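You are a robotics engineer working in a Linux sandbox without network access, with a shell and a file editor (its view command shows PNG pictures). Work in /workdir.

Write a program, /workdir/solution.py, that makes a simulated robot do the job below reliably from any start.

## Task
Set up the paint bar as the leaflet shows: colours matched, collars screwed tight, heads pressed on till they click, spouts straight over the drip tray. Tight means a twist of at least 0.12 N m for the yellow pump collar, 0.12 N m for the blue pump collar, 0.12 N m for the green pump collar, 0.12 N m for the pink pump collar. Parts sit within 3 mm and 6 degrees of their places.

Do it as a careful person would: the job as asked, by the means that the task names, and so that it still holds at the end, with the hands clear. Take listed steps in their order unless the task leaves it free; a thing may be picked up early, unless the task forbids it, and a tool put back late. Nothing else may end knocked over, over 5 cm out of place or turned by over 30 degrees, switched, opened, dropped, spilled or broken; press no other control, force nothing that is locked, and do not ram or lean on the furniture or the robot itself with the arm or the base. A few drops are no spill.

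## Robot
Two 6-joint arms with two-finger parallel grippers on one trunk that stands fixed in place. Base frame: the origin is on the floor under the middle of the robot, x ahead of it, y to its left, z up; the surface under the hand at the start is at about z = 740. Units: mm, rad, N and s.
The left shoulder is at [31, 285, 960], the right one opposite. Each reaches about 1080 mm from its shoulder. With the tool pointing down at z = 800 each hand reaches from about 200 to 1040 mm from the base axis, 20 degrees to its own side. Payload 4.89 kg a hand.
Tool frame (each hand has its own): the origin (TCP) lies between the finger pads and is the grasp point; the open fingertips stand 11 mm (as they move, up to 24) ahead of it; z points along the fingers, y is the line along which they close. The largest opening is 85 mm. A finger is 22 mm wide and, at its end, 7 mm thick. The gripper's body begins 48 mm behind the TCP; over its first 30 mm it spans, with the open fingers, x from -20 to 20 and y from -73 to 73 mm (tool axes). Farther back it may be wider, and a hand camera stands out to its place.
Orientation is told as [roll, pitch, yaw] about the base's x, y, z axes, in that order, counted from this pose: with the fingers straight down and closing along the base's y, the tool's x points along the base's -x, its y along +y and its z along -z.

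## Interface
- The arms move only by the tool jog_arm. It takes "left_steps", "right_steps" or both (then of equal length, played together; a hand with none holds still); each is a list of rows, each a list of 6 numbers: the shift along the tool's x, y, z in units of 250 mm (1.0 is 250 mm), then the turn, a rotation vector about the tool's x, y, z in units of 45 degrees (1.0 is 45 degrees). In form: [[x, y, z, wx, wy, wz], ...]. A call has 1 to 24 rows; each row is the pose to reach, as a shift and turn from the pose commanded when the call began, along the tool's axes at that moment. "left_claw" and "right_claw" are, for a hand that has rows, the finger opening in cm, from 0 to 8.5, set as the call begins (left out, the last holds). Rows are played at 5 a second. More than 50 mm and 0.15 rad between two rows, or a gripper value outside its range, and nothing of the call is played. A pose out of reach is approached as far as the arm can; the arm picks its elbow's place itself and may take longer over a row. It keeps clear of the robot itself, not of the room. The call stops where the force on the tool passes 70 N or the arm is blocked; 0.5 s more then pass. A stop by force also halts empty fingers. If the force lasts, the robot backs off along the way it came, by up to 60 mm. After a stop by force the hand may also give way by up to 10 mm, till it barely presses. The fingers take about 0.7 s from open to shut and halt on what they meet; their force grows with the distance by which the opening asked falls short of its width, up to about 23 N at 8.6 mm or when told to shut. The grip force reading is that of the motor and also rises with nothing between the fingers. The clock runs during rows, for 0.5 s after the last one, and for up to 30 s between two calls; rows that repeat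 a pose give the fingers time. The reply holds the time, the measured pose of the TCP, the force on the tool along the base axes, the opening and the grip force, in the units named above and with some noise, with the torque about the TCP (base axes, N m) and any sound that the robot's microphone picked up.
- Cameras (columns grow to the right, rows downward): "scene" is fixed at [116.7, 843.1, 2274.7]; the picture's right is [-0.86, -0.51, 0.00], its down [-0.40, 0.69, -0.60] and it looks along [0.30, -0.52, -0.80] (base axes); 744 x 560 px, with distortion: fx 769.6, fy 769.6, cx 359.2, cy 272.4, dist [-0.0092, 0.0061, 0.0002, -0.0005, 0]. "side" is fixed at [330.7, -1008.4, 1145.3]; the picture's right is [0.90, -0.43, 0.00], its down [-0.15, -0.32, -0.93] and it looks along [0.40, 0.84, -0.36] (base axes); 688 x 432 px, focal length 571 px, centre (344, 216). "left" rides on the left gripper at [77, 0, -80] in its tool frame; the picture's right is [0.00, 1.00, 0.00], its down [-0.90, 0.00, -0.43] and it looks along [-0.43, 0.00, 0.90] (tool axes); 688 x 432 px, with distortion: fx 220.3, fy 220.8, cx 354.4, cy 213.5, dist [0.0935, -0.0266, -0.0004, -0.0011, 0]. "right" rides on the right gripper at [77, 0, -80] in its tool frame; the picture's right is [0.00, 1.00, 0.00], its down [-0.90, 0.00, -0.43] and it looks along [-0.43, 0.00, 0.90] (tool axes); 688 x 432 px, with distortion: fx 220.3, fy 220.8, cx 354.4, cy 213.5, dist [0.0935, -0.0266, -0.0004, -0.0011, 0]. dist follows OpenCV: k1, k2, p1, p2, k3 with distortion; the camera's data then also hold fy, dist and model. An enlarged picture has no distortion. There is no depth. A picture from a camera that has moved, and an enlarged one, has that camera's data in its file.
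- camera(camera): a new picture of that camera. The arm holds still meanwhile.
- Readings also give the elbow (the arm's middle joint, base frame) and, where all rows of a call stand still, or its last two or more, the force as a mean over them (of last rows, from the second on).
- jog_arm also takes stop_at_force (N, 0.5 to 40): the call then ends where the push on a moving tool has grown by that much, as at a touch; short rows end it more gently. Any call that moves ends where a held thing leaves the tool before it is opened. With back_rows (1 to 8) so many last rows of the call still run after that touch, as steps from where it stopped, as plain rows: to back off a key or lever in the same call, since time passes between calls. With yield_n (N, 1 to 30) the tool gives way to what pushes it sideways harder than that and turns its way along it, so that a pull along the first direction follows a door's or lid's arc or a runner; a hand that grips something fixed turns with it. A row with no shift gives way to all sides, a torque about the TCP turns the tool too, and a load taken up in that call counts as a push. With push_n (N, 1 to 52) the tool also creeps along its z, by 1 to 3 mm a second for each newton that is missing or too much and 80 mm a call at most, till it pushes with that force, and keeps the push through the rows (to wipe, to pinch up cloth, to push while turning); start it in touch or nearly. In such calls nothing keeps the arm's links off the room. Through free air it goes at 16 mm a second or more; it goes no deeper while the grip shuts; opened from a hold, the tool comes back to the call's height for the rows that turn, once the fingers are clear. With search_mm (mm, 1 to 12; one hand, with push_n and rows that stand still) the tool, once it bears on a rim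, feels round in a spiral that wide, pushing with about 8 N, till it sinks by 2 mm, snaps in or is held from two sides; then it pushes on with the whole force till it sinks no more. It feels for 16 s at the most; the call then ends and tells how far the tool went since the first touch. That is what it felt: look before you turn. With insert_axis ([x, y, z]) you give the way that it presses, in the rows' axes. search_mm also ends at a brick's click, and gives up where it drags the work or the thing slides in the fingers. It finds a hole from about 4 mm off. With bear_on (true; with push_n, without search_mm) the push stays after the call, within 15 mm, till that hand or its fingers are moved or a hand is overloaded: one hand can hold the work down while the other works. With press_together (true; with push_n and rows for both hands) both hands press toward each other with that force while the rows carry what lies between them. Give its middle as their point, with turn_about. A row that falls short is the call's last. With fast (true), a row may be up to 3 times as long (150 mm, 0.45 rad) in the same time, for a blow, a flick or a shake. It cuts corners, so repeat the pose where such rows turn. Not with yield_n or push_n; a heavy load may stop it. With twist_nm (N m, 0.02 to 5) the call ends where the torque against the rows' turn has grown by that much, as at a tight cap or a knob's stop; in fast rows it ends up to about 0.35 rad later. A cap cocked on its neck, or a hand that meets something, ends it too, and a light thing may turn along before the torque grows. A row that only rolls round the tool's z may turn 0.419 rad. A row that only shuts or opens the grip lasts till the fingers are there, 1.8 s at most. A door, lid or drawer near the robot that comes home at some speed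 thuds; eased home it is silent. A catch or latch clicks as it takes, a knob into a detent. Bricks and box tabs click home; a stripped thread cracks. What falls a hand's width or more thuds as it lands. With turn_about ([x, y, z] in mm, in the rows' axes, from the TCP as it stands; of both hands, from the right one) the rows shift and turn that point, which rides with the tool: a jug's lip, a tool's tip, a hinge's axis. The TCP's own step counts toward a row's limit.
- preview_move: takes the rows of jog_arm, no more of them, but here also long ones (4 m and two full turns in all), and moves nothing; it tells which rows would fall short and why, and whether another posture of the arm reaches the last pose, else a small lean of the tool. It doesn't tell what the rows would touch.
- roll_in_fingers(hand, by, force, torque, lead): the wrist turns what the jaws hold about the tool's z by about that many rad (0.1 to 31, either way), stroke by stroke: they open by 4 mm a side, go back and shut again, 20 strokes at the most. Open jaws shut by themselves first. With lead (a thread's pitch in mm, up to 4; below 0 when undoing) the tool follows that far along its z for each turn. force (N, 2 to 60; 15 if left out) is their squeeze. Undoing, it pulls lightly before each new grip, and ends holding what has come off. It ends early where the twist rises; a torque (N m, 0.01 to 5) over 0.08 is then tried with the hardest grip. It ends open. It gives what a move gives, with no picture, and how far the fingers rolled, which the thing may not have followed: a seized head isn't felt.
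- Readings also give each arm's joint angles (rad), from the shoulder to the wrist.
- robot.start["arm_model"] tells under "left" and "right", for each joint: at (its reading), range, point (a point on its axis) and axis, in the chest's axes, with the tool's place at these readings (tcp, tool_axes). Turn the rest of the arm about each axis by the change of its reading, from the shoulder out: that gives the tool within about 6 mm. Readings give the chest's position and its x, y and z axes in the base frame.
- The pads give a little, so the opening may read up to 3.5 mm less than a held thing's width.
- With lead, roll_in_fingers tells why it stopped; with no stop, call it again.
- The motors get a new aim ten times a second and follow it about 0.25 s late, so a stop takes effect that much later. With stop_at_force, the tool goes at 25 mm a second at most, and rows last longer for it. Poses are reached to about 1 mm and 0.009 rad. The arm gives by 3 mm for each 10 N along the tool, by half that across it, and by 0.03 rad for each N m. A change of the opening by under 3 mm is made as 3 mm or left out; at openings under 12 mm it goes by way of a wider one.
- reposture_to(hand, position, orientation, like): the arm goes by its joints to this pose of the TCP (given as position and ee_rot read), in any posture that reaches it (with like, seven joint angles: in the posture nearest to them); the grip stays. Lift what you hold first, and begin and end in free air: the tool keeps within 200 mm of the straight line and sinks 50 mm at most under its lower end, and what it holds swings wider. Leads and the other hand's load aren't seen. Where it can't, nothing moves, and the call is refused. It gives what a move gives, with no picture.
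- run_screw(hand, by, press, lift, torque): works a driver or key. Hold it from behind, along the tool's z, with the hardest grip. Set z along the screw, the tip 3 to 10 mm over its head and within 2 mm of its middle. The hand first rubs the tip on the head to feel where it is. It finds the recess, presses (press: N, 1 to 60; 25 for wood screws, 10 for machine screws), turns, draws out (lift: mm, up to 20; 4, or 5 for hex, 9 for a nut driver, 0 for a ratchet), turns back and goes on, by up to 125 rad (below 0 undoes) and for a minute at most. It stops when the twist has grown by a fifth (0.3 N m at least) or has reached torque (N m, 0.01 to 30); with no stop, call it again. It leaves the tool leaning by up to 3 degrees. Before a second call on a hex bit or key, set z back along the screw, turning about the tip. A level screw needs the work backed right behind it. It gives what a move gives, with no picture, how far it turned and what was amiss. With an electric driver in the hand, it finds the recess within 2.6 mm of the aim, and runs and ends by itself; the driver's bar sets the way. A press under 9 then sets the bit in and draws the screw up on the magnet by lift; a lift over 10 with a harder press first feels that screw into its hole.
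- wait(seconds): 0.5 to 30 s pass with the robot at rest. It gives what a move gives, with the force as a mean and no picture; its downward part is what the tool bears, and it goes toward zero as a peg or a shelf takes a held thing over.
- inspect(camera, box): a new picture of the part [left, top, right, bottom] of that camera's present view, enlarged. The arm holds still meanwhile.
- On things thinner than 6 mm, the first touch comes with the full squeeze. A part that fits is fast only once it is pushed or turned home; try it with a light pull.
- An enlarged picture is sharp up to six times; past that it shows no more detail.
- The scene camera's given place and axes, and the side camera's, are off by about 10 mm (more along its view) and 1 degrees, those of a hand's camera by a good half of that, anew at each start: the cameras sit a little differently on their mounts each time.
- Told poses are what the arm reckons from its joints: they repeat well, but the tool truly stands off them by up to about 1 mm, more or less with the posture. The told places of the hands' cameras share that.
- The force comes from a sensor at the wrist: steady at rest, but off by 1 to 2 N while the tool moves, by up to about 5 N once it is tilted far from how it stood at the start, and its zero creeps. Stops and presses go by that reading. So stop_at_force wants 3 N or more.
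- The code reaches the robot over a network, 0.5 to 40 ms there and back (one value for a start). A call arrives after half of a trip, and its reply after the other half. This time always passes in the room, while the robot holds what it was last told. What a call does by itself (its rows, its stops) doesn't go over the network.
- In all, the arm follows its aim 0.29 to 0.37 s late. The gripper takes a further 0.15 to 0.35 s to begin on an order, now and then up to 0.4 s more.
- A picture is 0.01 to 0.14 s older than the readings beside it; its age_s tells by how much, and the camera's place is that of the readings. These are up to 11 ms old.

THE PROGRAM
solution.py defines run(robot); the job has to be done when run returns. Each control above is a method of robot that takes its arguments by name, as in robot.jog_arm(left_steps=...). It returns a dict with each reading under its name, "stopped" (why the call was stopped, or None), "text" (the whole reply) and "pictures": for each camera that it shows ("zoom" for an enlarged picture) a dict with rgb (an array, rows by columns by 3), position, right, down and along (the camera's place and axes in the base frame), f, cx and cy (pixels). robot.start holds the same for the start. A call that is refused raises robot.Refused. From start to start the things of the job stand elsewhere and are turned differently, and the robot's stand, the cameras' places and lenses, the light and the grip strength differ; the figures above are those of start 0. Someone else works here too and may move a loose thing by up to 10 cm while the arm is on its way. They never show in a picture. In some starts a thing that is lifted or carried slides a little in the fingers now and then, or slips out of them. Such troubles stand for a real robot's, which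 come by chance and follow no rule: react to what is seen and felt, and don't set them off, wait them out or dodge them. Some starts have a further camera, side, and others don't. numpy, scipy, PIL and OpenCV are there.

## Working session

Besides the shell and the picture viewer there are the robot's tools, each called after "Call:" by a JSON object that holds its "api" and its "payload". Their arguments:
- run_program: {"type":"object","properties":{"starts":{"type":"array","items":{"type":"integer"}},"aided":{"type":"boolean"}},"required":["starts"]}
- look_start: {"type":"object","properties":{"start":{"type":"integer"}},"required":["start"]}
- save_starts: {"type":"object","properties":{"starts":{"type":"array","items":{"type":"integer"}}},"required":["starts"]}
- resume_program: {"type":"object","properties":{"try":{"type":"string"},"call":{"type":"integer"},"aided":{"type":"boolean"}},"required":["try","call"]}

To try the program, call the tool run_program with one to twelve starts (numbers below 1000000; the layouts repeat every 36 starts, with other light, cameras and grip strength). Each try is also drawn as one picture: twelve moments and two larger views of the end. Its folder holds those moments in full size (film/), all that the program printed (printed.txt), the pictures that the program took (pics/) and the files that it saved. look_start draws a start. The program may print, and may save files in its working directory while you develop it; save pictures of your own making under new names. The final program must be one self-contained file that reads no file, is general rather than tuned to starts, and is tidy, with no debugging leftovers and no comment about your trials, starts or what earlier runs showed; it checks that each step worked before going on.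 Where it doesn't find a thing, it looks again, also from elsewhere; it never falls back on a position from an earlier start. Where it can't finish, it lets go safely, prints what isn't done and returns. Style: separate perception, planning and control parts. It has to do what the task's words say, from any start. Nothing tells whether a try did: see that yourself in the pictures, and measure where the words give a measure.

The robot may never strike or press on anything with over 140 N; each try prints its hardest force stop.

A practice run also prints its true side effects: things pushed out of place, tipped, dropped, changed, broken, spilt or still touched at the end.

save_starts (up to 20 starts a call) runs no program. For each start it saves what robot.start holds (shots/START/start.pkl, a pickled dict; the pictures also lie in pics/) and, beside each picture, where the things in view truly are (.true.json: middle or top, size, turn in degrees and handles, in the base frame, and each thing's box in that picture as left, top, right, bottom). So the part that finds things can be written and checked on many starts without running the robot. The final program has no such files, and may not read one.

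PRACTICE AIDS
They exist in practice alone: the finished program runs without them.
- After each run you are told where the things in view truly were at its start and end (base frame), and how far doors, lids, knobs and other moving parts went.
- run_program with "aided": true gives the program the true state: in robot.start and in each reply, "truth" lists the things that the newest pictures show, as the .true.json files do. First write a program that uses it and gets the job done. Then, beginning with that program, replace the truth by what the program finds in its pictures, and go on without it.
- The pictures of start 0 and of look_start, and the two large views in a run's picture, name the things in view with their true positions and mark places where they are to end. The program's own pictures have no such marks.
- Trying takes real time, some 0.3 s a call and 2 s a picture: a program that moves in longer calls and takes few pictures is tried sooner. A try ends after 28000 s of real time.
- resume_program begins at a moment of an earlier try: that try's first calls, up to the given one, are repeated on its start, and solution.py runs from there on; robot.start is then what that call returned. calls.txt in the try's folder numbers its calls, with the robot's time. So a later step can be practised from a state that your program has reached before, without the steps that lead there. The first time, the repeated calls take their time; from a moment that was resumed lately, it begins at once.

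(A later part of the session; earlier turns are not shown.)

```bash
cd /workdir && cat src/30_planning.py
```

```text
# ======================================================================================
# Planning: reach, clearance, grasps and paths
# ======================================================================================

class Arm:
    """Kinematics of one arm in its elbow-up posture, with the sizes of the robot's own model."""

    ROLL_LIMIT = 2.9
    LINK_RADIUS = 58.0
    OVERLAP = 270.0

    def __init__(self, name, start):
        model = start["arm_model"][name]
        chest = np.array(start["chest position"], float)
        points, tcp = np.array(model["point"]) + chest, np.array(model["tcp"]) + chest
        across = np.array(model["axis"][1])
        in_plane = points - np.outer(points @ across, across)
        self.name, self.side, self.base = name, 1 if name == "left" else -1, points[0]
        self.upper, self.fore = norm(in_plane[3] - in_plane[1]), norm(in_plane[4] - in_plane[3])
        self.wrist = norm(np.cross(tcp - points[5], model["axis"][6]))
        self.length = abs((tcp - points[5]) @ model["axis"][6])
        self.offset = (points[5] - self.base) @ across

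    def axes(self, position, pointing):
        """Wrist centre, the normal of the arm's plane, and the tool's -x and y at zero roll."""
        centre = position - self.length * pointing
        out = centre[..., :2] - self.base[:2]
        azimuth = np.arctan2(out[..., 1], out[..., 0]) - np.arcsin(
            np.clip(self.offset / np.maximum(norm(out, axis=-1), 1), -1, 1))
        across = np.stack([-np.sin(azimuth), np.cos(azimuth), 0 * azimuth], -1)
        forward = unit(np.cross(pointing, across))
        return centre, across, forward, np.cross(forward, pointing)

    def roll(self, tools):
        _, _, forward, sideways = self.axes(tools[..., :3, 3], tools[..., :3, 2])
        x = -tools[..., :3, 0]
        return np.arctan2((x * sideways).sum(-1), (x * forward).sum(-1))

    def tool(self, position, pointing, roll):
        """The tool pose with this TCP, z axis and last joint angle."""
        _, _, forward, sideways = self.axes(position, pointing)
        x = -np.cos(roll)[..., None] * forward - np.sin(roll)[..., None] * sideways
        tools = frame(position)
        tools[..., :3, :3] = np.stack([x, np.cross(pointing, x), pointing], -1)
        return tools

    def spare(self, tools):
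        """Reach left over at these tool poses; below zero they cannot be reached."""
        pointing = tools[..., :3, 2]
        centre, across, forward, _ = self.axes(tools[..., :3, 3], pointing)
        span = centre - self.wrist * forward - self.offset * across - self.base
        spare = np.minimum(self.upper + self.fore - 6 - norm(span, axis=-1),
                           (span * np.cross(across, UP)).sum(-1) - 200)
        fits = (np.abs(self.roll(tools)) < self.ROLL_LIMIT) & (np.abs((pointing * across).sum(-1)) < 0.9)
        fits &= np.minimum(self.side * centre[..., 1], self.side * tools[..., 1, 3]) > -self.OVERLAP
        return np.where(fits, spare, -100.0)

    def links(self, tools):
        """Centres of balls that cover the wrist and the forearm."""
        pointing = tools[..., :3, 2]
        centre, across, forward, _ = self.axes(tools[..., :3, 3], pointing)
        first = centre - self.wrist * forward
        motor = first - self.offset * across
        span = motor - self.base
        distance = norm(span, axis=-1, keepdims=True)
        ahead = (self.upper ** 2 - self.fore ** 2 + distance ** 2) / (2 * distance)
        elbow = self.base + span / distance * ahead + unit(np.cross(span, across)) * np.sqrt(
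            np.maximum(self.upper ** 2 - ahead ** 2, 0))
        balls = [centre + 55 * pointing, centre, (centre + first) / 2, first, (first + motor) / 2]
        return np.stack(balls + [motor + (elbow - motor) * t for t in np.linspace(0, 0.8, 6)], -2)

    def between(self, first, last, step=45.0, turn_step=0.135):
        """Tool poses from first (left out) to last: a straight line, with an even wrist roll."""
        rolls = self.roll(np.array([first, last]))
        count = int(max(norm(last[:3, 3] - first[:3, 3]) / step, abs(rolls[1] - rolls[0]) / turn_step))
        while True:
            t = np.r_[0, np.arange(count + 1) + 0.5, count + 1][:, None] / (count + 1)
            tools = self.tool(first[:3, 3] * (1 - t) + last[:3, 3] * t,
                              unit(first[:3, 2] * (1 - t) + last[:3, 2] * t),
                              rolls[0] * (1 - t[:, 0]) + rolls[1] * t[:, 0])
            steps = Rotation.from_matrix((inv(tools[:-1]) @ tools[1:])[:, :3, :3]).magnitude()
            if steps.max() < turn_step or count > 200:
                return tools[1:]
            count += 1 + count // 8

    def within_reach(self, tool, spare=15.0):
        """This tool pose, drawn toward the shoulder as far as needed."""
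        inward = unit(np.r_[self.base[:2] - tool[:2, 3], 0])
        options = frame(np.arange(0, 400, 10)[:, None] * inward) @ tool
        return options[np.argmax(self.spare(options) > spare)]


def tool_at(position, yaw=0.0, tilt=0.0):
    """Tool pose with the fingers down, leaned forward by tilt and then turned by yaw (degrees)."""
    return frame(position) @ turn("z", yaw) @ turn("y", -tilt) @ DOWNWARD


def distances(points, bodies, cap):
    """For each set in a stack of point sets, the least distance to the bodies, up to cap."""
    flat = np.ascontiguousarray(points.reshape(-1, 3).T, np.float32)
    least = np.full(flat.shape[1], cap, np.float32)
    low, high = flat.min(1) - cap, flat.max(1) + cap
    for body in bodies:
        if (body.low > high).any() or (body.high < low).any():
            continue
        near = np.flatnonzero(((flat > body.low[:, None] - cap) & (flat < body.high[:, None] + cap)).all(0))
        if len(near):
            gaps = body.planes[..., :3] @ flat[:, near] + body.planes[..., 3:]
            least[near] = np.minimum(least[near], gaps.max(1).min(0))
    return least.reshape(len(points), -1).min(1)


def clearance(arm, tools, gap, bodies, load=None, cap=10.0):
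    """At each tool pose, the room between arm and bodies, and between arm and table.

    A load is a shape and its pose in the tool frame; it counts as part of the arm."""
    skin = gripper(round(gap)).skin
    points = carry(tools, np.r_[skin, carry(load[1], load[0].skin)] if load else skin)
    balls, radius = arm.links(tools), arm.LINK_RADIUS
    return (np.minimum(distances(points, bodies, cap), distances(balls, bodies, cap + radius) - radius),
            np.minimum(points[..., 2].min(-1), balls[..., 2].min(-1) - radius) - TABLE)


def crowding(arm, tools, gap, bodies):
    """Cost of taking the gripper through these poses; infinite where it would not get through."""
    if arm.spare(tools).min() < 0:
        return np.inf
    room, height = (values.min() for values in clearance(arm, tools, gap, bodies))
    return np.inf if min(room, height) < 0.8 else max(8 - room, 0) ** 2 / 8 + max(2.5 - height, 0)


def plan_route(arm, start, goal, gap, bodies, load=None):
    """Rows of tool poses from start to goal that pass well over the things on the table."""
    ends = np.array([start, goal])
    rooms, heights = clearance(arm, ends, gap, bodies, load, 22)
    slack = min(arm.spare(ends).min() - 1, 0)

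    def passable(stops):
        legs = list(zip(stops[:-1], stops[1:]))
        tools = np.concatenate([arm.between(first, last, 22, 0.135) for first, last in legs])
        if arm.spare(tools).min() < slack:
            return False
        away = norm(tools[:, None, :3, 3] - ends[:, :3, 3], axis=-1)
        aside = norm(tools[:, None, :2, 3] - ends[:, :2, 3], axis=-1)
        room, height = clearance(arm, tools, gap, bodies, load, 22)
        return ((room >= np.minimum((0.7 * rooms - 1 + 0.12 * away).min(1), 20)).all()
                and (height >= np.minimum((0.6 * np.minimum(heights, 60) - 1 + 0.5 * aside).min(1), 110)).all())

    def options():
        yield []
        lowest = ends[:, 2, 3] - heights
        for height in (125, 165, 210, 280):
            raised = [arm.within_reach(shift(z=max(low + height - end[2, 3], 0)) @ end, 3)
                      for end, low in zip(ends, lowest)]
            yield raised[1:]
            yield raised[:1]
            yield raised
        chance = np.random.default_rng(0)
        for _ in range(150):
            stops = []
            for end in ends:
                position = end[:3, 3] + chance.uniform((-200, -120, 20), (40, 120, 280))
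                pointing = unit(end[:3, 2] - UP * chance.uniform(0, 2))
                stops.append(arm.within_reach(arm.tool(position, pointing, arm.roll(end)), 3))
            yield stops

    for stops in options():
        stops = [start] + [stop for stop in stops if norm(stop - ends, axis=(1, 2)).min() > 5] + [goal]
        if passable(stops):
            return np.concatenate([arm.between(first, last) for first, last in zip(stops[:-1], stops[1:])])
    raise Trouble(f"no free way for the {arm.name} hand")


# The tool's pose in the thing's frame, the width between the pads, the opening on the way in,
# how much worse than the best grasp it is, and whether the thing can be fitted with it.
Grasp = namedtuple("Grasp", "tool width opening cost fitting")


def pinches(point, yaws, leans, back, width, cost=0.0, fitting=True, axes=EYE, margins=(20, 9)):
    """Grasps round a point, with the TCP this far short of it, from many directions."""
    return [Grasp(frame(point) @ turn("z", yaw) @ axes @ turn("y", -lean) @ DOWNWARD @ shift(z=-back),
                  width, width + margin, cost + 2.0 * rank, fitting)
            for yaw, lean, (rank, margin) in product(yaws, leans, enumerate(margins))]


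def both_ways(*angles):
    return sorted({sign * angle for angle in angles for sign in (1, -1)})


@lru_cache(maxsize=None)
def grasps_of(kind):
    round_about, sideways = range(0, 360, 15), (turn("x", 90), turn("x", -90))
    if kind == "bottle":
        faces, leans = (0, 90, 180, 270), both_ways(0, 12, 24, 36, 48, 60)
        return (pinches((0, 0, 66), faces, leans, 8, 46)
                + pinches((0, 0, 52), faces, both_ways(48, 60, 90, 120), 10, 46, 2)
                + pinches((0, 0, 68), faces, leans, 24, 46, 4, False)
                + pinches((0, 0, 97.5), round_about, both_ways(44, 52), 18, 24, 8, False, margins=(18,)))
    if kind == "pump":
        leans = both_ways(0, 15, 25, 35, 45, 55, 65, 75, 90, 105, 120, 135)
        return (pinches((0, 0, 0), round_about, leans, 14, 33, margins=(17, 8))
                + pinches((0, 0, 22), round_about, leans, 17, 9, 3, False, margins=(14,))
                + [grasp for z in (-36, -66) for grasp in
                   pinches((0, 0, z), round_about, leans[:7] + leans[-7:], 18, 5.6, 3 - z / 40, False, margins=(14,))]
                + [grasp for axes in sideways for grasp in
                   pinches((0, 0, 0), round_about, (0,), 32.5, 20, 4, False, axes, (12,))])
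    if kind == "head":
        return ([grasp for lean, skew in product(both_ways(0, 15, 30, 45, 60), (0, -22, 22)) for grasp in
                 pinches((0, 0, 10 + abs(lean) / 7), (skew, 180 + skew), (lean,), 16.5, 24, abs(skew) / 15,
                         margins=(18, 9))]
                + pinches((0, 0, 8), (0, 180), both_ways(120, 135, 150, 180), 17, 24, 2, False)
                + [grasp for roll in range(0, 360, 15) for grasp in
                   pinches((36, 0, 14.4), (0,), both_ways(0, 30, 45), 18, 7, 6, False, turn("x", roll), (12,))
                   + pinches((36, 0, 14.4), (180,), both_ways(0, 30, 45), 18, 7, 6, False, turn("x", roll), (12,))])
    return [grasp for x, y, lean in product((-22.5, 22.5), (0, -25, 25), both_ways(0, 15, 30)) for grasp in
            pinches((x, y, 20 + abs(lean) / 7), (90, 270), (lean,), 15, 1, abs(y) / 12, margins=(24, 14))]


STANDOFF = 60.0
BACKING = shift(z=-np.array([0, 12, 25, 40, STANDOFF]))

# Who carries, with which grasp, along which shifts away from the pick-up, and to which pose.
Transfer = namedtuple("Transfer", "arm grasp exit goal cost")
# Poses that a thing may end at, the straight way down to them, and the bodies that it may touch.
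Target = namedtuple("Target", "poses rise partners fitting")


def plan_pick(arm, body, grasp, others):
    """Cost of this grasp, and the shifts that take the thing out into the open."""
    tool = body.pose @ grasp.tool
    cost = crowding(arm, tool @ BACKING, grasp.opening, others)
    if cost < np.inf:
        cost = max(cost, crowding(arm, tool[None], grasp.width, others))
    if cost == np.inf or distances(carry(tool @ BACKING, gripper(round(grasp.opening)).skin), [body], 2).min() < 0.8:
        return np.inf, None
    skin = carry(body.pose, body.shape.skin)
    touch = min(distances(skin[None], others, 2)[0] - 1, 0)
    back, axis = -tool[:3, 2], body.pose[:3, 2]
    inward = unit(np.r_[arm.base[:2] - tool[:2, 3], 0])
    level = [way for way in (back * (1, 1, 0), axis * (1, 1, 0), -axis * (1, 1, 0)) if norm(way) > 0.3]
    ways = [UP * 45, UP * 100, unit(UP + inward) * 60, back * 70, unit(back + UP) * 70, axis * 100]
    ways += [unit(way) * length + UP * 8 for length in (70, 130) for way in level]
    for rank, way in enumerate(ways):
        steps = UP * 4 + np.linspace(0, 1, 2 + int(norm(way) // 12))[:, None] * way
        above = steps[-1] + UP * np.arange(0, 100, 15)[:, None]
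        if way[2] > 0 and distances(skin + steps[:, None], others, 2).min() > touch \
                and distances(skin + above[:, None], others, 6).min() > 5:
            crowded = crowding(arm, frame(steps) @ tool, grasp.width, others)
            if crowded < np.inf:
                return max(cost, crowded) + 0.3 * rank, frame(steps[[0, -1]])
    return np.inf, None


def release_gap(grasp):
    return min(grasp.opening, grasp.width + 12)


def plan_transfer(body, target, arms, scenery, active=None):
    """The best way to carry body to the target with one grasp, or None."""
    others = [other for other in scenery if other.name != body.name]
    grasps = [grasp for grasp in grasps_of(body.kind) if (grasp.fitting or not target.fitting)
              and body.pose[2, :3] @ grasp.tool[:3, 2] < -0.45]
    if not grasps or not len(target.poses):
        return None
    holds = np.array([grasp.tool for grasp in grasps])
    picks, places = body.pose @ holds, target.poses[None] @ holds[:, None]
    leans = [angle_between(tools[..., :3, 2], -UP) for tools in (picks, places)]
    base = (np.array([grasp.cost for grasp in grasps]) + (leans[0] / 40) ** 2)[:, None]
    base = base + np.where(leans[1] > 62, np.inf, leans[1] / 12 if target.fitting else (leans[1] / 40) ** 2)
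    if target.fitting:
        base = base + 0.7 * (1 + places[..., 0, 0])
    queue = []
    for arm in arms:
        spare = np.minimum(np.minimum(arm.spare(picks), arm.spare(picks @ BACKING[-1]))[:, None],
                           np.minimum(arm.spare(places), arm.spare(shift(z=target.rise) @ places)))
        rolls = arm.roll(picks)[:, None], arm.roll(places)
        costs = base + np.where(spare < (5 if target.fitting else 0), np.inf, np.maximum(25 - spare, 0) / 6)
        costs += 0.15 * np.abs(rolls[0] - rolls[1]) + 3 * np.maximum(np.maximum(*map(np.abs, rolls)) - 2.6, 0)
        costs += 1.5 * (arm is not active)
        queue += [(row.min(), i, arm, row) for i, row in enumerate(costs) if row.min() < np.inf]
    best = Transfer(None, None, None, None, np.inf)
    for least, i, arm, row in sorted(queue, key=lambda entry: entry[0]):
        if least >= best.cost:
            break
        pick_cost, way_out = plan_pick(arm, body, grasps[i], others)
        for k in np.argsort(row)[:12]:
            if pick_cost + row[k] >= best.cost:
                break
            lowering = shift(z=np.linspace(0, target.rise, 4)) @ places[i, k]
            leaving = np.r_[lowering, places[i, k] @ BACKING[1:]]
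            cost = pick_cost + row[k] + 0.5 * crowding(arm, leaving, release_gap(grasps[i]), others)
            if cost < best.cost:
                best = Transfer(arm, grasps[i], way_out, target.poses[k], cost)
    return best if best.arm else None


def in_the_way(body, target, scenery):
    """The bodies that lie where this one has to go."""
    skin = carry(shift(z=np.linspace(0, target.rise, 4)) @ target.poses[0], body.shape.skin)
    return [other for other in scenery if other.name != body.name and other not in target.partners
            and distances(skin, [other], 2).min() < 1]


RESTS = {"bottle": [EYE], "tray": [EYE], "head": [EYE],
         "pump": list(shift(z=16.5) @ turn("y", 90) @ SYMMETRIES["pump"])}


def free_spots(body, scenery):
    """Places on the table in front of the stand with room for body and hand, best first."""
    others = [other for other in scenery if other.name != body.name]
    stand = next(other for other in scenery if other.kind == "stand")
    spots = block(stand.pose[0, 3] - np.arange(130, 300, 20), np.arange(-460, 461, 20), (TABLE + 10,))
    spots = spots[spots[:, 0] > 380]
    room = distances(spots[:, None], others, 200) - (150 if body.kind == "tray" else 60)
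    worth = np.minimum(room, 50) - 0.12 * np.abs(spots[:, 1] - stand.pose[1, 3]) - 0.05 * np.abs(spots[:, 0] - 620)
    chosen = []
    for spot in spots[np.argsort(-worth)][room[np.argsort(-worth)] > 0] - UP * 10:
        if all(norm(spot - other) > 110 for other in chosen):
            chosen.append(spot)
    return chosen[:4]


def rests_at(body, spot):
    """For each of twelve headings, the like poses in which body lies with its middle on the spot."""
    rests = np.array(RESTS[body.kind])
    middle = frame(-carry(rests[0], body.shape.box).mean(0) * (1, 1, 0))
    return frame(spot) @ turn("z", np.arange(0, 360, 30))[:, None] @ middle @ rests


def plan_laying(arm, body, grasp, held, scenery):
    """A pose on the table at which the hand can put down what it holds."""
    others = [other for other in scenery if other.name != body.name]
    for spot in free_spots(body, scenery):
        poses = rests_at(body, spot).reshape(-1, 4, 4)
        tools = poses @ inv(held)
        leans = angle_between(tools[:, :3, 2], -UP)
        for k in np.argsort(leans + 3 * np.abs(arm.roll(tools)))[:40]:
            way = np.r_[shift(z=[3, 40]) @ tools[k], shift(z=3) @ tools[k] @ BACKING]
            if leans[k] < 62 and crowding(arm, way, release_gap(grasp), others) < 3:
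                return poses[k]
    raise Trouble(f"no free spot for the {body.name}")


def plan_relay(body, target, arms, scenery, active=None):
    """A transfer to a free spot from which body can go on to the target, if one is given."""
    others = [other for other in scenery if other.name != body.name]
    best = None
    for spot in free_spots(body, scenery):
        poses = []
        for lying in rests_at(body, spot):
            onward = target and plan_transfer(body.at(lying[0]), target, arms, scenery)
            if (onward or not target) and distances(carry(lying[:1], body.shape.skin), others, 30)[0] > 20:
                poses.append((onward.cost if onward else 0.0, lying))
        good = [lying for cost, lying in poses if cost < min(entry[0] for entry in poses) + 4]
        for choice in (good, [lying for _, lying in poses]) if poses else ():
            best = best or plan_transfer(body, Target(np.concatenate(choice), 40, (), False), arms, scenery, active)
        if best:
            return best
    return None


# Tool poses for one clockwise stroke round an upright axis, and how far apart they are.
Stroke = namedtuple("Stroke", "arm grip start span")


def plan_stroke(pump, arms, scenery, active=None):
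    """The hand, grip and wrist sweep with which to turn an upright pump's collar."""
    others = [other for other in scenery if other.name != pump.name]
    angles, best = np.arange(0, 720, 5), (np.inf, None)
    for arm, lean in product(arms, both_ways(0, 10, 20, 30)):
        grip = turn("y", -lean) @ DOWNWARD @ shift(z=-16 - abs(lean) / 6)
        tools = frame(pump.pose[:3, 3]) @ turn("z", angles) @ grip
        spare = np.min([arm.spare(shift(z=z) @ tools) for z in (-8, 10)], 0)
        fine = (spare > 6) & (arm.spare(shift(z=25) @ tools @ shift(z=-20)) > -5 * abs(lean))
        if fine.any():
            fine[fine] = clearance(arm, shift(z=-7) @ tools[fine], 44, [o for o in others if o.colour != pump.colour])[0] > 3
        edges = np.flatnonzero(np.diff(np.r_[0, fine, 0])).reshape(-1, 2)
        for first, last in edges:
            span = angles[last - 1] - angles[first]
            cost = abs(lean) / 5 + 900 / max(span, 1) + 1.5 * (arm is not active) + max(20 - spare[first:last].min(), 0) / 10
            if span >= 40 and cost < best[0]:
                best = (cost, Stroke(arm, grip, angles[last - 1], span))
    return best[1]


def parking(arm):
    """Where a hand waits while the other works; it sees its half of the table from there."""
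    return tool_at((470, arm.side * 490, TABLE + 350), 0, 10)


def survey_poses(arm, stand):
    """Tool poses that show the stand from several sides, and this arm's half of the table."""
    x, y, s = stand.pose[0, 3], stand.pose[1, 3], arm.side
    return [arm.within_reach(tool_at((ahead, aside, TABLE + height), yaw, tilt))
            for ahead, aside, height, yaw, tilt in (
                (x - 60, s * 430, 250, 0, 16), (x + 130, s * 470, 260, -s * 120, -8),
                (x + 10, y + s * 60, 280, -s * 90, 0), (x - 110, y + s * 40, 300, 0, 0),
                (x + 70, y + s * 230, 270, s * 70, 0))]


def poses_round(arm, point):
    """Tool poses from which the hand's camera looks at a point from different sides."""
    return [arm.within_reach(tool_at(point, yaw, tilt) @ shift(-30, 0, -240))
            for yaw, tilt in ((0, 15), (-arm.side * 80, 15), (arm.side * 80, 15), (0, 40), (-arm.side * 140, 10))]
```

```bash
cd /workdir && cat src/40_control.py src/50_job.py
```

```text
# ======================================================================================
# Control: one hand's moves, grip, senses and camera
# ======================================================================================

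ROW_UNITS = np.repeat([250.0, np.pi / 4], 3)
ROWS_PER_CALL = 20


class Hand:
    """Plays tool poses as rows, and keeps the pose last commanded and the last readings."""

    def __init__(self, robot, name):
        self.robot, self.name, self.reply = robot, name, robot.start
        self.arm = Arm(name, robot.start)
        self.camera = Camera(robot.start["pictures"][name])
        self.aim = self.tool
        self.sounds = ""

    def reading(self, key):
        return np.array(self.reply[f"{self.name}_{key}"], float)

    @property
    def tool(self):
        turned = Rotation.from_euler("xyz", self.reading("ee_rot"))
        return frame(self.reading("position"), turned.as_rotvec()) @ DOWNWARD

    @property
    def gap(self):
        return float(np.clip(self.reading("finger_gap"), 0, 85))

    def send(self, rows, gap=None, **guards):
        """One call of rows in mm and rad; tells whether it ran to its end."""
        if gap is not None:
            guards[f"{self.name}_claw"] = float(np.clip(gap, 0, 85)) / 10
        try:
            self.reply = self.robot.jog_arm(**{f"{self.name}_steps": (rows / ROW_UNITS).tolist()}, **guards)
        except self.robot.Refused as refusal:
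            raise Trouble(f"a move was refused: {refusal}") from refusal
        self.sounds += "".join(line for line in self.reply["text"].splitlines() if line.startswith("heard"))
        self.aim = self.aim @ frame(rows[-1, :3], rows[-1, 3:])
        astray = twist_of(inv(self.aim) @ self.tool)
        if self.reply["stopped"] or "push_n" in guards or norm(astray[:3]) > 8 or norm(astray[3:]) > 0.05:
            self.aim = self.tool
        return not self.reply["stopped"]

    def play(self, tools, gap=None, **guards):
        """Goes through the tool poses; tells whether nothing stopped the hand."""
        for first in range(0, len(tools), ROWS_PER_CALL):
            rows = np.array([twist_of(inv(self.aim) @ tool) for tool in tools[first:first + ROWS_PER_CALL]])
            if not self.send(rows, gap, **guards):
                return False
            if "push_n" not in guards and norm(self.tool[:3, 3] - tools[first + len(rows) - 1][:3, 3]) > 8:
                raise Trouble(f"the {self.name} hand fell short")
        return True

    def go(self, tool, step=25.0, **guards):
        """A short straight move."""
        way = twist_of(inv(self.aim) @ tool)
        count = int(max(norm(way[:3]) / step, norm(way[3:]) / 0.1)) + 1
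        shares = np.arange(1, count + 1)[:, None] / count
        return self.play(self.aim @ frame(way[:3] * shares, way[3:] * shares), **guards)

    def settle(self, tool, point):
        """Goes to a tool pose and works off what is left of the error at this point of the tool."""
        self.go(tool @ inv(self.tool) @ self.aim)
        for _ in range(3):
            error = (carry(tool, point) - carry(self.tool, point))[0]
            if norm(error[:2]) < 0.2:
                break
            self.go(frame(error) @ self.aim)

    def lower(self, distance, force, step=4.0):
        """Goes straight down; tells whether something stopped the hand with this force."""
        return not self.go(shift(z=-distance) @ self.aim, step, stop_at_force=force)

    def feel_in(self, force, radius):
        """Feels round for the way down while bearing on a rim."""
        self.send(np.zeros((3, 6)), push_n=force, search_mm=radius, insert_axis=(-self.aim[2, :3]).tolist())

    def sweep(self, centre, degrees, step, lead=0.0, **guards):
        """Turns about the vertical through centre, rising by lead for each anticlockwise turn."""
        angles = np.linspace(0, degrees, min(int(abs(degrees) / step) + 2, 25))[1:]
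        tools = frame(centre) @ shift(z=lead * angles / 360) @ turn("z", angles) @ frame(-centre) @ self.aim
        return self.send(np.c_[(inv(self.aim) @ tools)[:, :3, 3], np.outer(np.radians(angles), self.aim[2, :3])],
                         **guards)

    def twist_about(self, centre):
        """The torque on the tool about the vertical through centre, in N m."""
        lever = (self.tool[:3, 3] - centre) / 1000
        return self.reading("ft_torque")[2] + np.cross(lever, self.reading("ft_force"))[2]

    def grip(self, gap):
        self.send(np.zeros((1, 6)), gap)
        for _ in range(2):
            if gap > 0 and abs(self.gap - gap) > 3.5:
                self.send(np.zeros((2, 6)))

    def holds(self, grasp):
        return grasp.width - 4.5 < self.gap < grasp.width + 3

    def look(self, points=None):
        """A new view: the whole picture, or the part with these points enlarged."""
        if points is None:
            picture = self.robot.camera(camera=self.name)["pictures"][self.name]
        else:
            box = self.camera.box_round(self.tool, points)
            picture = self.robot.inspect(camera=self.name, box=box)["pictures"]["zoom"]
        return View(self.camera, picture, self.tool, self.gap)

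    def first_view(self):
        return View(self.camera, self.robot.start["pictures"][self.name], self.tool, self.gap)


# ======================================================================================
# The job
# ======================================================================================

# For each kind of part: how far above its place it first meets what takes it, and the room
# above that from which the hand has its first look.
MEETING = {"bottle": 36 - POCKET_FLOOR, "tray": 16 - RECESS_FLOOR, "pump": 109 - COLLAR_SEAT,
           "head": STEM_TOP - HEAD_SEAT}
OVERVIEW = {"bottle": 30, "tray": 30, "pump": 86, "head": 30}
TIGHT = 0.17
ATTEMPTS = 6


class Moved(Trouble):
    """Things are not where the plan had them; nothing has gone wrong."""


class Job:
    def __init__(self, robot):
        self.hands = [Hand(robot, name) for name in ("left", "right")]
        self.arms = [hand.arm for hand in self.hands]
        self.scene = Scene()
        self.hand = None
        self.load = None
        self.missing = set()
        self.tight = set()

    # ---- getting about -----------------------------------------------------------------

    @property
    def active(self):
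        return self.hand and self.hand.arm

    def use(self, arm):
        """Makes this arm the working one, with the other parked."""
        if self.active not in (None, arm):
            self.park()
        self.hand = self.hands[self.arms.index(arm)]
        return self.hand

    def park(self):
        self.travel(parking(self.hand.arm), 85)
        self.hand = None

    def travel(self, tool, gap=None):
        """Takes the working hand, with what it holds, over the things to a tool pose."""
        hand, (body, _, held) = self.hand, self.load or (None, None, None)
        route = plan_route(hand.arm, hand.aim, tool, max(gap or 0, hand.gap), self.scene.others(body),
                           body and (body.shape, held))
        arrived = hand.play(route, gap)
        if body:
            body.pose = hand.tool @ held
        if not arrived:
            raise Trouble(f"the {hand.name} hand was stopped on its way: {hand.reply['stopped']}")

    def back_off(self, distance=STANDOFF):
        """Draws the open hand away from what it stands at."""
        hand, shares = self.hand, np.linspace(0.1, 1, 5)[:, None]
        back = -hand.aim[:3, 2]
        ways = [frame(shares * distance * way) @ hand.aim for way in (back, unit(back + UP), UP)]
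        rooms = [clearance(hand.arm, way, hand.gap, self.scene.known, cap=4)[0].min()
                 + min(hand.arm.spare(way).min(), 0) for way in ways]
        hand.go(ways[int(np.argmax(np.round(rooms)))][-1])

    # ---- finding things ----------------------------------------------------------------

    def views_from(self, arm, tools):
        """Yields a view from each of these tool poses that the hand can get to."""
        self.use(arm)
        for tool in tools:
            if arm.spare(tool) > 0 and min(map(min, clearance(arm, tool[None], 85, self.scene.known, cap=30))) > 25:
                self.travel(tool, 85)
                yield self.hand.look()

    def survey(self):
        """Finds the stand, learns both cameras' mountings on it, and finds everything else."""
        scene, views = self.scene, [hand.first_view() for hand in self.hands]
        for hand in self.hands:
            hand.play(hand.arm.between(hand.aim, parking(hand.arm)))
            views.append(hand.look())
        middle = [tool_at((x, 0, TABLE + 360), 0, 12) for x in (500, 620, 400)]
        more = self.views_from(self.arms[0], middle)
        while not (poses := search(scene.stand, views, [], shift(760, 0, TABLE), (320, 320), STANCES["stand"][0])):
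            views.append(next(more, None))
            if views[-1] is None:
                raise Trouble("the stand is not to be seen")
        scene.stand.pose = poses[0]
        scene.room.pose = frame(poses[0][:3, 3])
        for hand in reversed(self.hands):
            views += self.views_from(hand.arm, survey_poses(hand.arm, scene.stand))
            if calibrate(hand.camera, scene.stand, views) < SURE["stand"]:
                raise Trouble(f"the {hand.name} camera's views of the stand do not agree")
        scene.read_labels(views)
        for body in [scene.leaflet, scene.holder] + scene.parts:
            if not scene.locate(body, views) and body in scene.parts:
                self.missing.add(body)

    def look_for(self, body):
        """Looks for a body: first round where it was, then all over the table."""
        scene, views = self.scene, []
        last = scene.holder.pose if body.pose is None else body.pose
        rounds = [(arm, survey_poses(arm, scene.stand) + [parking(arm)]) for arm in self.arms]
        if last is not None:
            arm = max(self.arms, key=lambda arm: arm.side * last[1, 3] + 150 * (arm is self.active))
            rounds = [(arm, poses_round(arm, np.r_[last[:2, 3], TABLE]))] + rounds[::arm.side]
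        for arm, tools in rounds:
            for view in self.views_from(arm, tools):
                views.append(view)
                scene.follow_moves(view)
                if len(views) > 1 and scene.locate(body, views):
                    self.missing.discard(body)
                    return
        raise Trouble(f"the {body.name} is not to be seen")

    # ---- picking up and putting down ---------------------------------------------------

    def pick(self, body, plan):
        scene, grasp, hand = self.scene, plan.grasp, self.use(plan.arm)
        self.travel(body.pose @ grasp.tool @ BACKING[-1], grasp.opening)
        view, planned = hand.look(), body.pose
        if not (scene.confirm(body, view) or scene.locate(body, [view], 140)):
            self.missing.add(body)
            raise Moved(f"the {body.name} is gone")
        if scene.follow_moves(view) or mismatch(body, planned, body.pose) > 7:
            raise Moved(f"something has moved at the {body.name}")
        tool = body.pose @ grasp.tool
        hand.go(tool @ shift(z=-45))
        if not hand.go(tool, 5, stop_at_force=6) and norm(hand.tool[:3, 3] - tool[:3, 3]) > 3:
            raise Trouble(f"the fingers met something at the {body.name}")
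        hand.grip(0)
        if not hand.holds(grasp):
            raise Trouble(f"the fingers missed the {body.name}")
        self.load = (body, grasp, inv(grasp.tool))
        for step in plan.exit:
            if not hand.go(step @ tool, 15):
                raise Trouble(f"the {body.name} did not come along")

    def let_go(self):
        body, grasp, held = self.load
        self.scene.put(body, self.hand.tool @ held)
        self.load = None
        self.hand.grip(release_gap(grasp))
        self.back_off()

    def check_load(self, points):
        """Looks at the held body and notes how it sits in the fingers; gives the view."""
        body, grasp, held = self.load
        if not self.hand.holds(grasp):
            raise Trouble(f"the {body.name} has slipped out")
        view = self.hand.look(np.r_[carry(self.hand.tool @ held, body.shape.box), points])
        held = self.scene.in_hand(body, view, held)
        if held is None:
            raise Trouble(f"the {body.name} is not to be seen in the hand")
        self.load, body.pose = (body, grasp, held), view.tool @ held
        return view

    def lay_down(self, pose):
        """Puts the held body down on the table at this pose."""
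        body, _, held = self.load
        self.travel(shift(z=40) @ pose @ inv(held))
        self.check_load(carry(pose, body.shape.box))
        tool = shift(z=12) @ pose @ inv(self.load[2])
        if self.hand.arm.spare(tool) > 0 and angle_between(tool[:3, 2], -UP) < 62:
            self.hand.go(tool)
        self.hand.lower(55, 3.5)
        self.let_go()

    def relay(self, body, plan):
        """Carries a body to a spot where it is easier to take."""
        self.pick(body, plan)
        self.lay_down(plan.goal)

    def recover(self, body):
        """After trouble: empties the hand safely, draws it back and marks the body as unplaced."""
        hand = self.hand
        if self.load and hand.holds(self.load[1]) and self.load[1].width > 4:
            try:
                hand.go(hand.arm.within_reach(shift(z=MEETING[body.kind] + OVERVIEW[body.kind]) @ hand.aim, 2))
                self.lay_down(plan_laying(hand.arm, *self.load, self.scene.known))
            except Trouble as trouble:
                print(trouble)
        if self.load and hand.holds(self.load[1]):
            hand.lower(max((carry(hand.tool @ self.load[2], body.shape.box)[:, 2] - TABLE).min(), 0) + 10, 3.5)
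            self.let_go()
        elif hand:
            if self.load:
                body.pose = hand.tool @ self.load[2]
            self.load = None
            hand.grip(max(hand.gap + 12, 25))
            self.back_off()
        if body not in self.scene.seated:
            self.missing.add(body)

    # ---- fitting parts -----------------------------------------------------------------

    def target(self, part):
        scene = self.scene
        partners = (scene.stand, scene.base_of(part))
        return Target(scene.places(part), MEETING[part.kind] + OVERVIEW[part.kind], partners, True)

    def line_up(self, part, height):
        """Looks at the held part and its place, and holds it this high straight above."""
        scene, base = self.scene, self.scene.base_of(part)
        size = {"bottle": (62, 62), "tray": (50, 170)}.get(part.kind, (32, 32))
        place = scene.nearest_place(part)
        view = self.check_load(carry(place, block(*[(-half, half) for half in size], (-12, 28))))
        if not scene.confirm(base, view, None if base is scene.stand else SEATED):
            view = self.hand.look()
            if not (scene.confirm(scene.stand, view) or scene.locate(scene.stand, [view], 140)):
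                raise Trouble("the stand is not where it was")
            if not scene.confirm(base, view, None if base is scene.stand else SEATED):
                raise Trouble(f"the {base.name} is not where it was")
        held = self.load[2]
        tool = shift(z=height) @ scene.nearest_place(part) @ inv(held)
        if norm(tool[:2, 3] - self.hand.tool[:2, 3]) > 25:
            self.travel(shift(z=self.target(part).rise - height) @ tool)
            return self.line_up(part, height)
        if self.hand.arm.spare(tool) < 0 or angle_between(tool[:3, 2], -UP) > 66:
            raise Trouble(f"the {part.name} has turned too far in the fingers")
        drop = self.hand.tool[2, 3] - tool[2, 3]
        if drop > 8:
            self.hand.go(shift(z=drop) @ tool @ inv(self.hand.tool) @ self.hand.aim)
            if self.hand.lower(drop - 3, 6, 5):
                raise Trouble(f"the {part.name} met something on its way down")
        self.hand.settle(tool, held[:3, 3])
        part.pose = self.hand.tool @ held
        return None

    def height_of(self, part):
        """How far the held part is above its place."""
        return (self.hand.tool @ self.load[2])[2, 3] - self.scene.nearest_place(part)[2, 3]

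    def insert(self, part, depth):
        """Lowers the held part till it is at least this deep in what takes it."""
        hand, meeting = self.hand, MEETING[part.kind]
        self.line_up(part, meeting + 4)
        for attempt in range(3):
            self.line_up(part, meeting + 3)
            hand.lower(meeting + 6, 4.5, 3)
            if attempt and self.height_of(part) > meeting - 2:
                hand.feel_in(9, 3)
            if meeting - 2 >= self.height_of(part) > meeting - depth:
                hand.lower(self.height_of(part) + 4, 9, 3)
            if not hand.holds(self.load[1]):
                raise Trouble(f"the {part.name} has slipped out")
            if self.height_of(part) <= meeting - depth:
                return
            hand.go(shift(z=meeting + 4 - self.height_of(part)) @ hand.aim)
        raise Trouble(f"the {part.name} does not go in")

    def seat(self, part, plan):
        """Carries a part to its place and leaves it there."""
        scene = self.scene
        self.pick(part, plan)
        self.travel(shift(z=self.target(part).rise) @ plan.goal @ plan.grasp.tool)
        self.insert(part, {"bottle": 24, "tray": 5, "pump": 4, "head": 2.3}[part.kind])
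        if part.kind == "head":
            self.hand.sounds = ""
            self.hand.lower(self.height_of(part) + 7, 17, 1.5)
        self.let_go()
        view = self.hand.look()
        scene.confirm(scene.stand, view)
        if not scene.confirm(part, view, (2, 2, 3, 0.04, 0.04, 0.1)):
            raise Trouble(f"the {part.name} is not to be seen at its place")
        distance, angle = scene.misplacement(part)
        if (distance > 16 or angle > 25) if part.kind in ("pump", "head") else (distance > 2.5 or angle > 4):
            raise Trouble(f"the {part.name} does not sit right")
        scene.seated.append(part)

    def screw(self, pump):
        """Runs a pump's collar down its bottle's thread and tightens it."""
        scene, bottle = self.scene, self.scene.base_of(pump)
        stroke = plan_stroke(pump, self.arms, scene.known, self.active)
        if stroke is None:
            raise Trouble(f"no hand can turn the {pump.name}")
        hand, upright = self.use(stroke.arm), stroke.grip[2, 2] < -0.999
        gripping = turn("z", stroke.start) @ stroke.grip
        self.travel(hand.arm.within_reach(frame(pump.pose[:3, 3]) @ gripping @ shift(z=-45), 1), 48)
        view = hand.look(carry(scene.nearest_place(pump), block((-45, 45), (-45, 45), (-40, 40))))
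        if not (scene.confirm(bottle, view, SEATED) and scene.confirm(pump, view, (2, 2, 3, 0.05, 0.05, 0.05))):
            raise Trouble(f"the {pump.name} is not where it was")
        seat = scene.nearest_place(pump)[:3, 3]
        height, step = pump.pose[2, 3] - seat[2], 15 if upright else 8
        push = {"push_n": 4} if upright else {"push_n": 4, "insert_axis": (-gripping[2, :3]).tolist()}
        hand.go(frame(seat + UP * (height + 22)) @ gripping)
        for _ in range(int(1500 / stroke.span) + 3):
            tool = frame(seat + UP * height) @ gripping
            if not hand.go(tool @ inv(hand.tool) @ hand.aim, 5, stop_at_force=8):
                raise Trouble(f"the fingers met something at the {pump.name}")
            hand.settle(tool, inv(gripping)[:3, 3])
            slack = hand.twist_about(seat)
            hand.grip(0)
            if not 28 < hand.gap < 37:
                raise Trouble(f"the fingers missed the {pump.name}")
            hand.send(np.zeros((3, 6)), **push)
            free = hand.sweep(seat, 25 - stroke.span, step, THREAD_LEAD, twist_nm=0.09, **push)
            if not free or hand.twist_about(seat) - slack > 0.1:
                hand.sweep(seat, -25, 2.5, twist_nm=0.2)
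            twist = hand.twist_about(seat) - slack
            turned = twist_of(gripping @ inv(hand.tool))[5]
            height = (hand.tool @ inv(gripping))[2, 3] - seat[2]
            pump.pose = frame(seat + UP * height)
            hand.grip(43)
            if twist > TIGHT:
                self.back_off()
                if height > 2.5:
                    raise Trouble(f"the {pump.name} is stuck above its seat")
                self.tight.add(pump)
                return
            hand.sweep(seat, (np.degrees(turned) + 10) % 360 - 10, 23 if upright else 8)
        raise Trouble(f"the {pump.name} does not get tight")

    def finish(self, part):
        if part.kind == "pump":
            self.screw(part)

    def done(self, part):
        return part in self.scene.seated and (part.kind != "pump" or part in self.tight)

    def next_step(self, parts):
        """The part that is easiest to go on with, and a function that does its next step."""
        scene = self.scene
        for part in parts:
            if part in scene.seated:
                return part, lambda: self.finish(part)
        present = [part for part in parts if part not in self.missing]
        for part in parts:
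            if part in self.missing:
                return part, lambda: self.look_for(part)
        for planner, action in ((plan_transfer, self.seat), (plan_relay, self.relay)):
            plans = [(planner(part, self.target(part), self.arms, scene.known, self.active), part)
                     for part in present if not in_the_way(part, self.target(part), scene.known)]
            plans = [entry for entry in plans if entry[0]]
            if plans:
                plan, part = min(plans, key=lambda entry: entry[0].cost)
                return part, lambda: action(part, plan)
        return None, None

    def do_all(self, parts):
        """Works at these parts till each is done or has failed too often."""
        failures = dict.fromkeys(parts, 0.0)
        while True:
            left = [part for part in parts if not self.done(part) and failures[part] < ATTEMPTS
                    and (self.scene.base_of(part) is self.scene.stand or self.done(self.scene.base_of(part)))]
            part, step = self.next_step(left) if left else (None, None)
            if part is None:
                return
            failures[part] += 0.3
            try:
                step()
            except Moved as news:
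                print(news)
            except Trouble as trouble:
                print(trouble)
                failures[part] += 1
                self.recover(part)

    def run(self):
        scene = self.scene
        self.survey()
        for parts in (scene.bottles.values(), scene.pumps.values(), [scene.tray], scene.heads.values()):
            self.do_all(list(parts))
        if self.hand:
            self.park()


def run(robot):
    job = Job(robot)
    try:
        job.run()
    except Trouble as trouble:
        print(trouble)
    undone = [part.name for part in job.scene.parts if not job.done(part)]
    print("Not done: " + ", ".join(undone) if undone else "The paint bar is set up.")
```

```bash
cd /workdir && cat dev/hook.py dev/build.sh
```

```text
# ---------------- DEV HOOK ----------------
import pickle as _pk, time as _tm, traceback as _tb, functools as _ft, builtins as _bi
np.set_printoptions(precision=1,suppress=True,linewidth=200)
_F=open('trace.txt','w'); _LOG=[]; _S={'t':0,'n':0,'truth':{},'job':None,'depth':0,'t0':_tm.time()}
def _w(*a): _bi.print(f"{_S['t']:6.1f} #{_S['n']:3d}"+' '*_S['depth'],*a,file=_F,flush=True)
def print(*a): _bi.print(f"[{_S['t']:.0f}s #{_S['n']}]",*a); _w('PRINT',*a)
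def _fmt(a):
    if isinstance(a,Body): return a.name
    if isinstance(a,Transfer):
        return f"<{a.arm.name} w{a.grasp.width:.0f}/{a.grasp.opening:.0f} c{a.cost:.1f} place-lean {angle_between((a.goal@a.grasp.tool)[:3,2],-UP):.0f} exit {a.exit[-1][:3,3]} goal {a.goal[:3,3]}>"
    if isinstance(a,np.ndarray) and a.shape==(4,4): t=twist_of(a); return f"{t[:3]}/{np.degrees(t[3:])}"
    if isinstance(a,(float,np.floating)): return f'{a:.2f}'
    if isinstance(a,(int,bool,np.bool_,type(None),str)): return str(a)
    return '.'
def _true(b):
    for n,t in _S['truth'].items():
        if (b.colour or '') in n and {'pump':'collar','stand':'bar stand'}.get(b.kind,b.kind) in n:
            c=carry(b.pose,np.array({'bottle':(0,0,49.5),'pump':(0,0,-25),'head':(23.5,0,10.2),'tray':(0,0,10),'stand':(0,0,18),'holder':(0,0,40)}.get(b.kind,(0,0,132))))[0]
            return f"est-true {c-t['centre']} true {t['centre']} yaw {t['yaw']} tilt {t['tilt']}"
    return ''
class _Proxy:
    def __init__(s,r): s._r=r; s.start=r.start; s.Refused=r.Refused; _S['truth'].update({t['name']:t for t in r.start.get('truth') or []})
    def __getattr__(s,name):
        def call(**k):
            r=getattr(s._r,name)(**k); _S['n']+=1; _S['t']=r.get('time',_S['t'])
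            _S['truth'].update({t['name']:t for t in r.get('truth') or []})
            if name=='jog_arm':
                h='left' if 'left_steps' in k else 'right'; rows=np.array(k[h+'_steps'])
                ex=[l for l in r['text'].split('\n') if not l.startswith(('left','right','chest','time'))]
                _w(' >',h[0],len(rows),{a:b for a,b in k.items() if 'steps' not in a and 'axis' not in a} or '',r[h+'_position'],np.degrees(r[h+'_ee_rot']),'F',r[h+'_ft_force'],'Tz',r[h+'_ft_torque'][2],'gap',r[h+'_finger_gap'],' | '.join(ex)[:150])
            return r
        return call
def _wrap(cls,name,after=None,quiet=False):
    f=getattr(cls,name)
    @_ft.wraps(f)
    def g(self,*a,**k):
        if not quiet: _w(name,*map(_fmt,a))
        _S['depth']+=1
        try: r=f(self,*a,**k)
        finally: _S['depth']-=1
        if after: after(self,r,*a)
        return r
    setattr(cls,name,g)
for _n in ('survey','look_for','pick','let_go','lay_down','relay','recover','line_up','insert','seat','screw','park','press','straighten','inspect','nudge'):
    if hasattr(Job,_n): _wrap(Job,_n)
_ag=agreement
def agreement(b,v,s): _S['q']=_ag(b,v,s); return _S['q']
_fd=find
def find(*a): r=_fd(*a); _S['q']=r[1]; return r
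def _after(tag):
    return lambda s,r,b,*a:_w(tag,b.name,r,f"q={_S.get('q',0):.2f}",*((_fmt(b.pose),_true(b)) if b.pose is not None else ()))
_wrap(Scene,'locate',_after('locate'),True); _wrap(Scene,'confirm',_after('confirm'),True)
_wrap(Scene,'in_hand',lambda s,r,b,v,held:_w('in_hand',b.name,f"q={_S['q']:.2f}",*((_fmt(r@inv(held)),'d',r[:3,3]-held[:3,3],_true(b.at(v.tool@r))) if r is not None else ('LOST',))),True)
_wrap(Scene,'misplacement',lambda s,r,b:_w('misplacement',b.name,np.array(r)),True)
_vi=View.__init__
def _view_init(self,camera,picture,tool,gap):
    _vi(self,camera,picture,tool,gap); j=_S['job']
    pic=dict(picture); pic['rgb']=cv2.imencode('.png',pic['rgb'])[1]
    _LOG.append(dict(n=_S['n'],hand='left' if j.hands[0].camera is camera else 'right',pic=pic,tool=tool,gap=gap,correction=camera.correction,gains=camera.gains,
        poses={b.name:b.pose for b in j.scene.known},truth=list(_S['truth'].values()),load=j.load and (j.load[0].name,j.load[2])))
    _w('view',len(_LOG)-1,'zoom %.1f'%self.zoom)
View.__init__=_view_init
_ji=Job.__init__
def _job_init(self,robot): _ji(self,robot); _S['job']=self
Job.__init__=_job_init
_run=run
def run(robot):
    try: _run(_Proxy(robot))
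    except Exception: _bi.print(_tb.format_exc()[-900:]); _w(_tb.format_exc())
    finally:
        _pk.dump(_LOG,open('log.pkl','wb')); _bi.print('wall',round(_tm.time()-_S['t0']),'cpu',round(_tm.process_time()),'views',len(_LOG))
#!/bin/bash
cd /workdir; cat src/[0-9]*.py > /tmp/sol.py
for x in "$@"; do cat dev/$x.py >> /tmp/sol.py; done
python -m py_compile /tmp/sol.py && cp /tmp/sol.py solution.py && wc -l solution.py; python -m pyflakes /tmp/sol.py 2>/dev/null
```

```bash
cd /workdir && dev/build.sh hook && ls runs
```

```text
1717 solution.py
```

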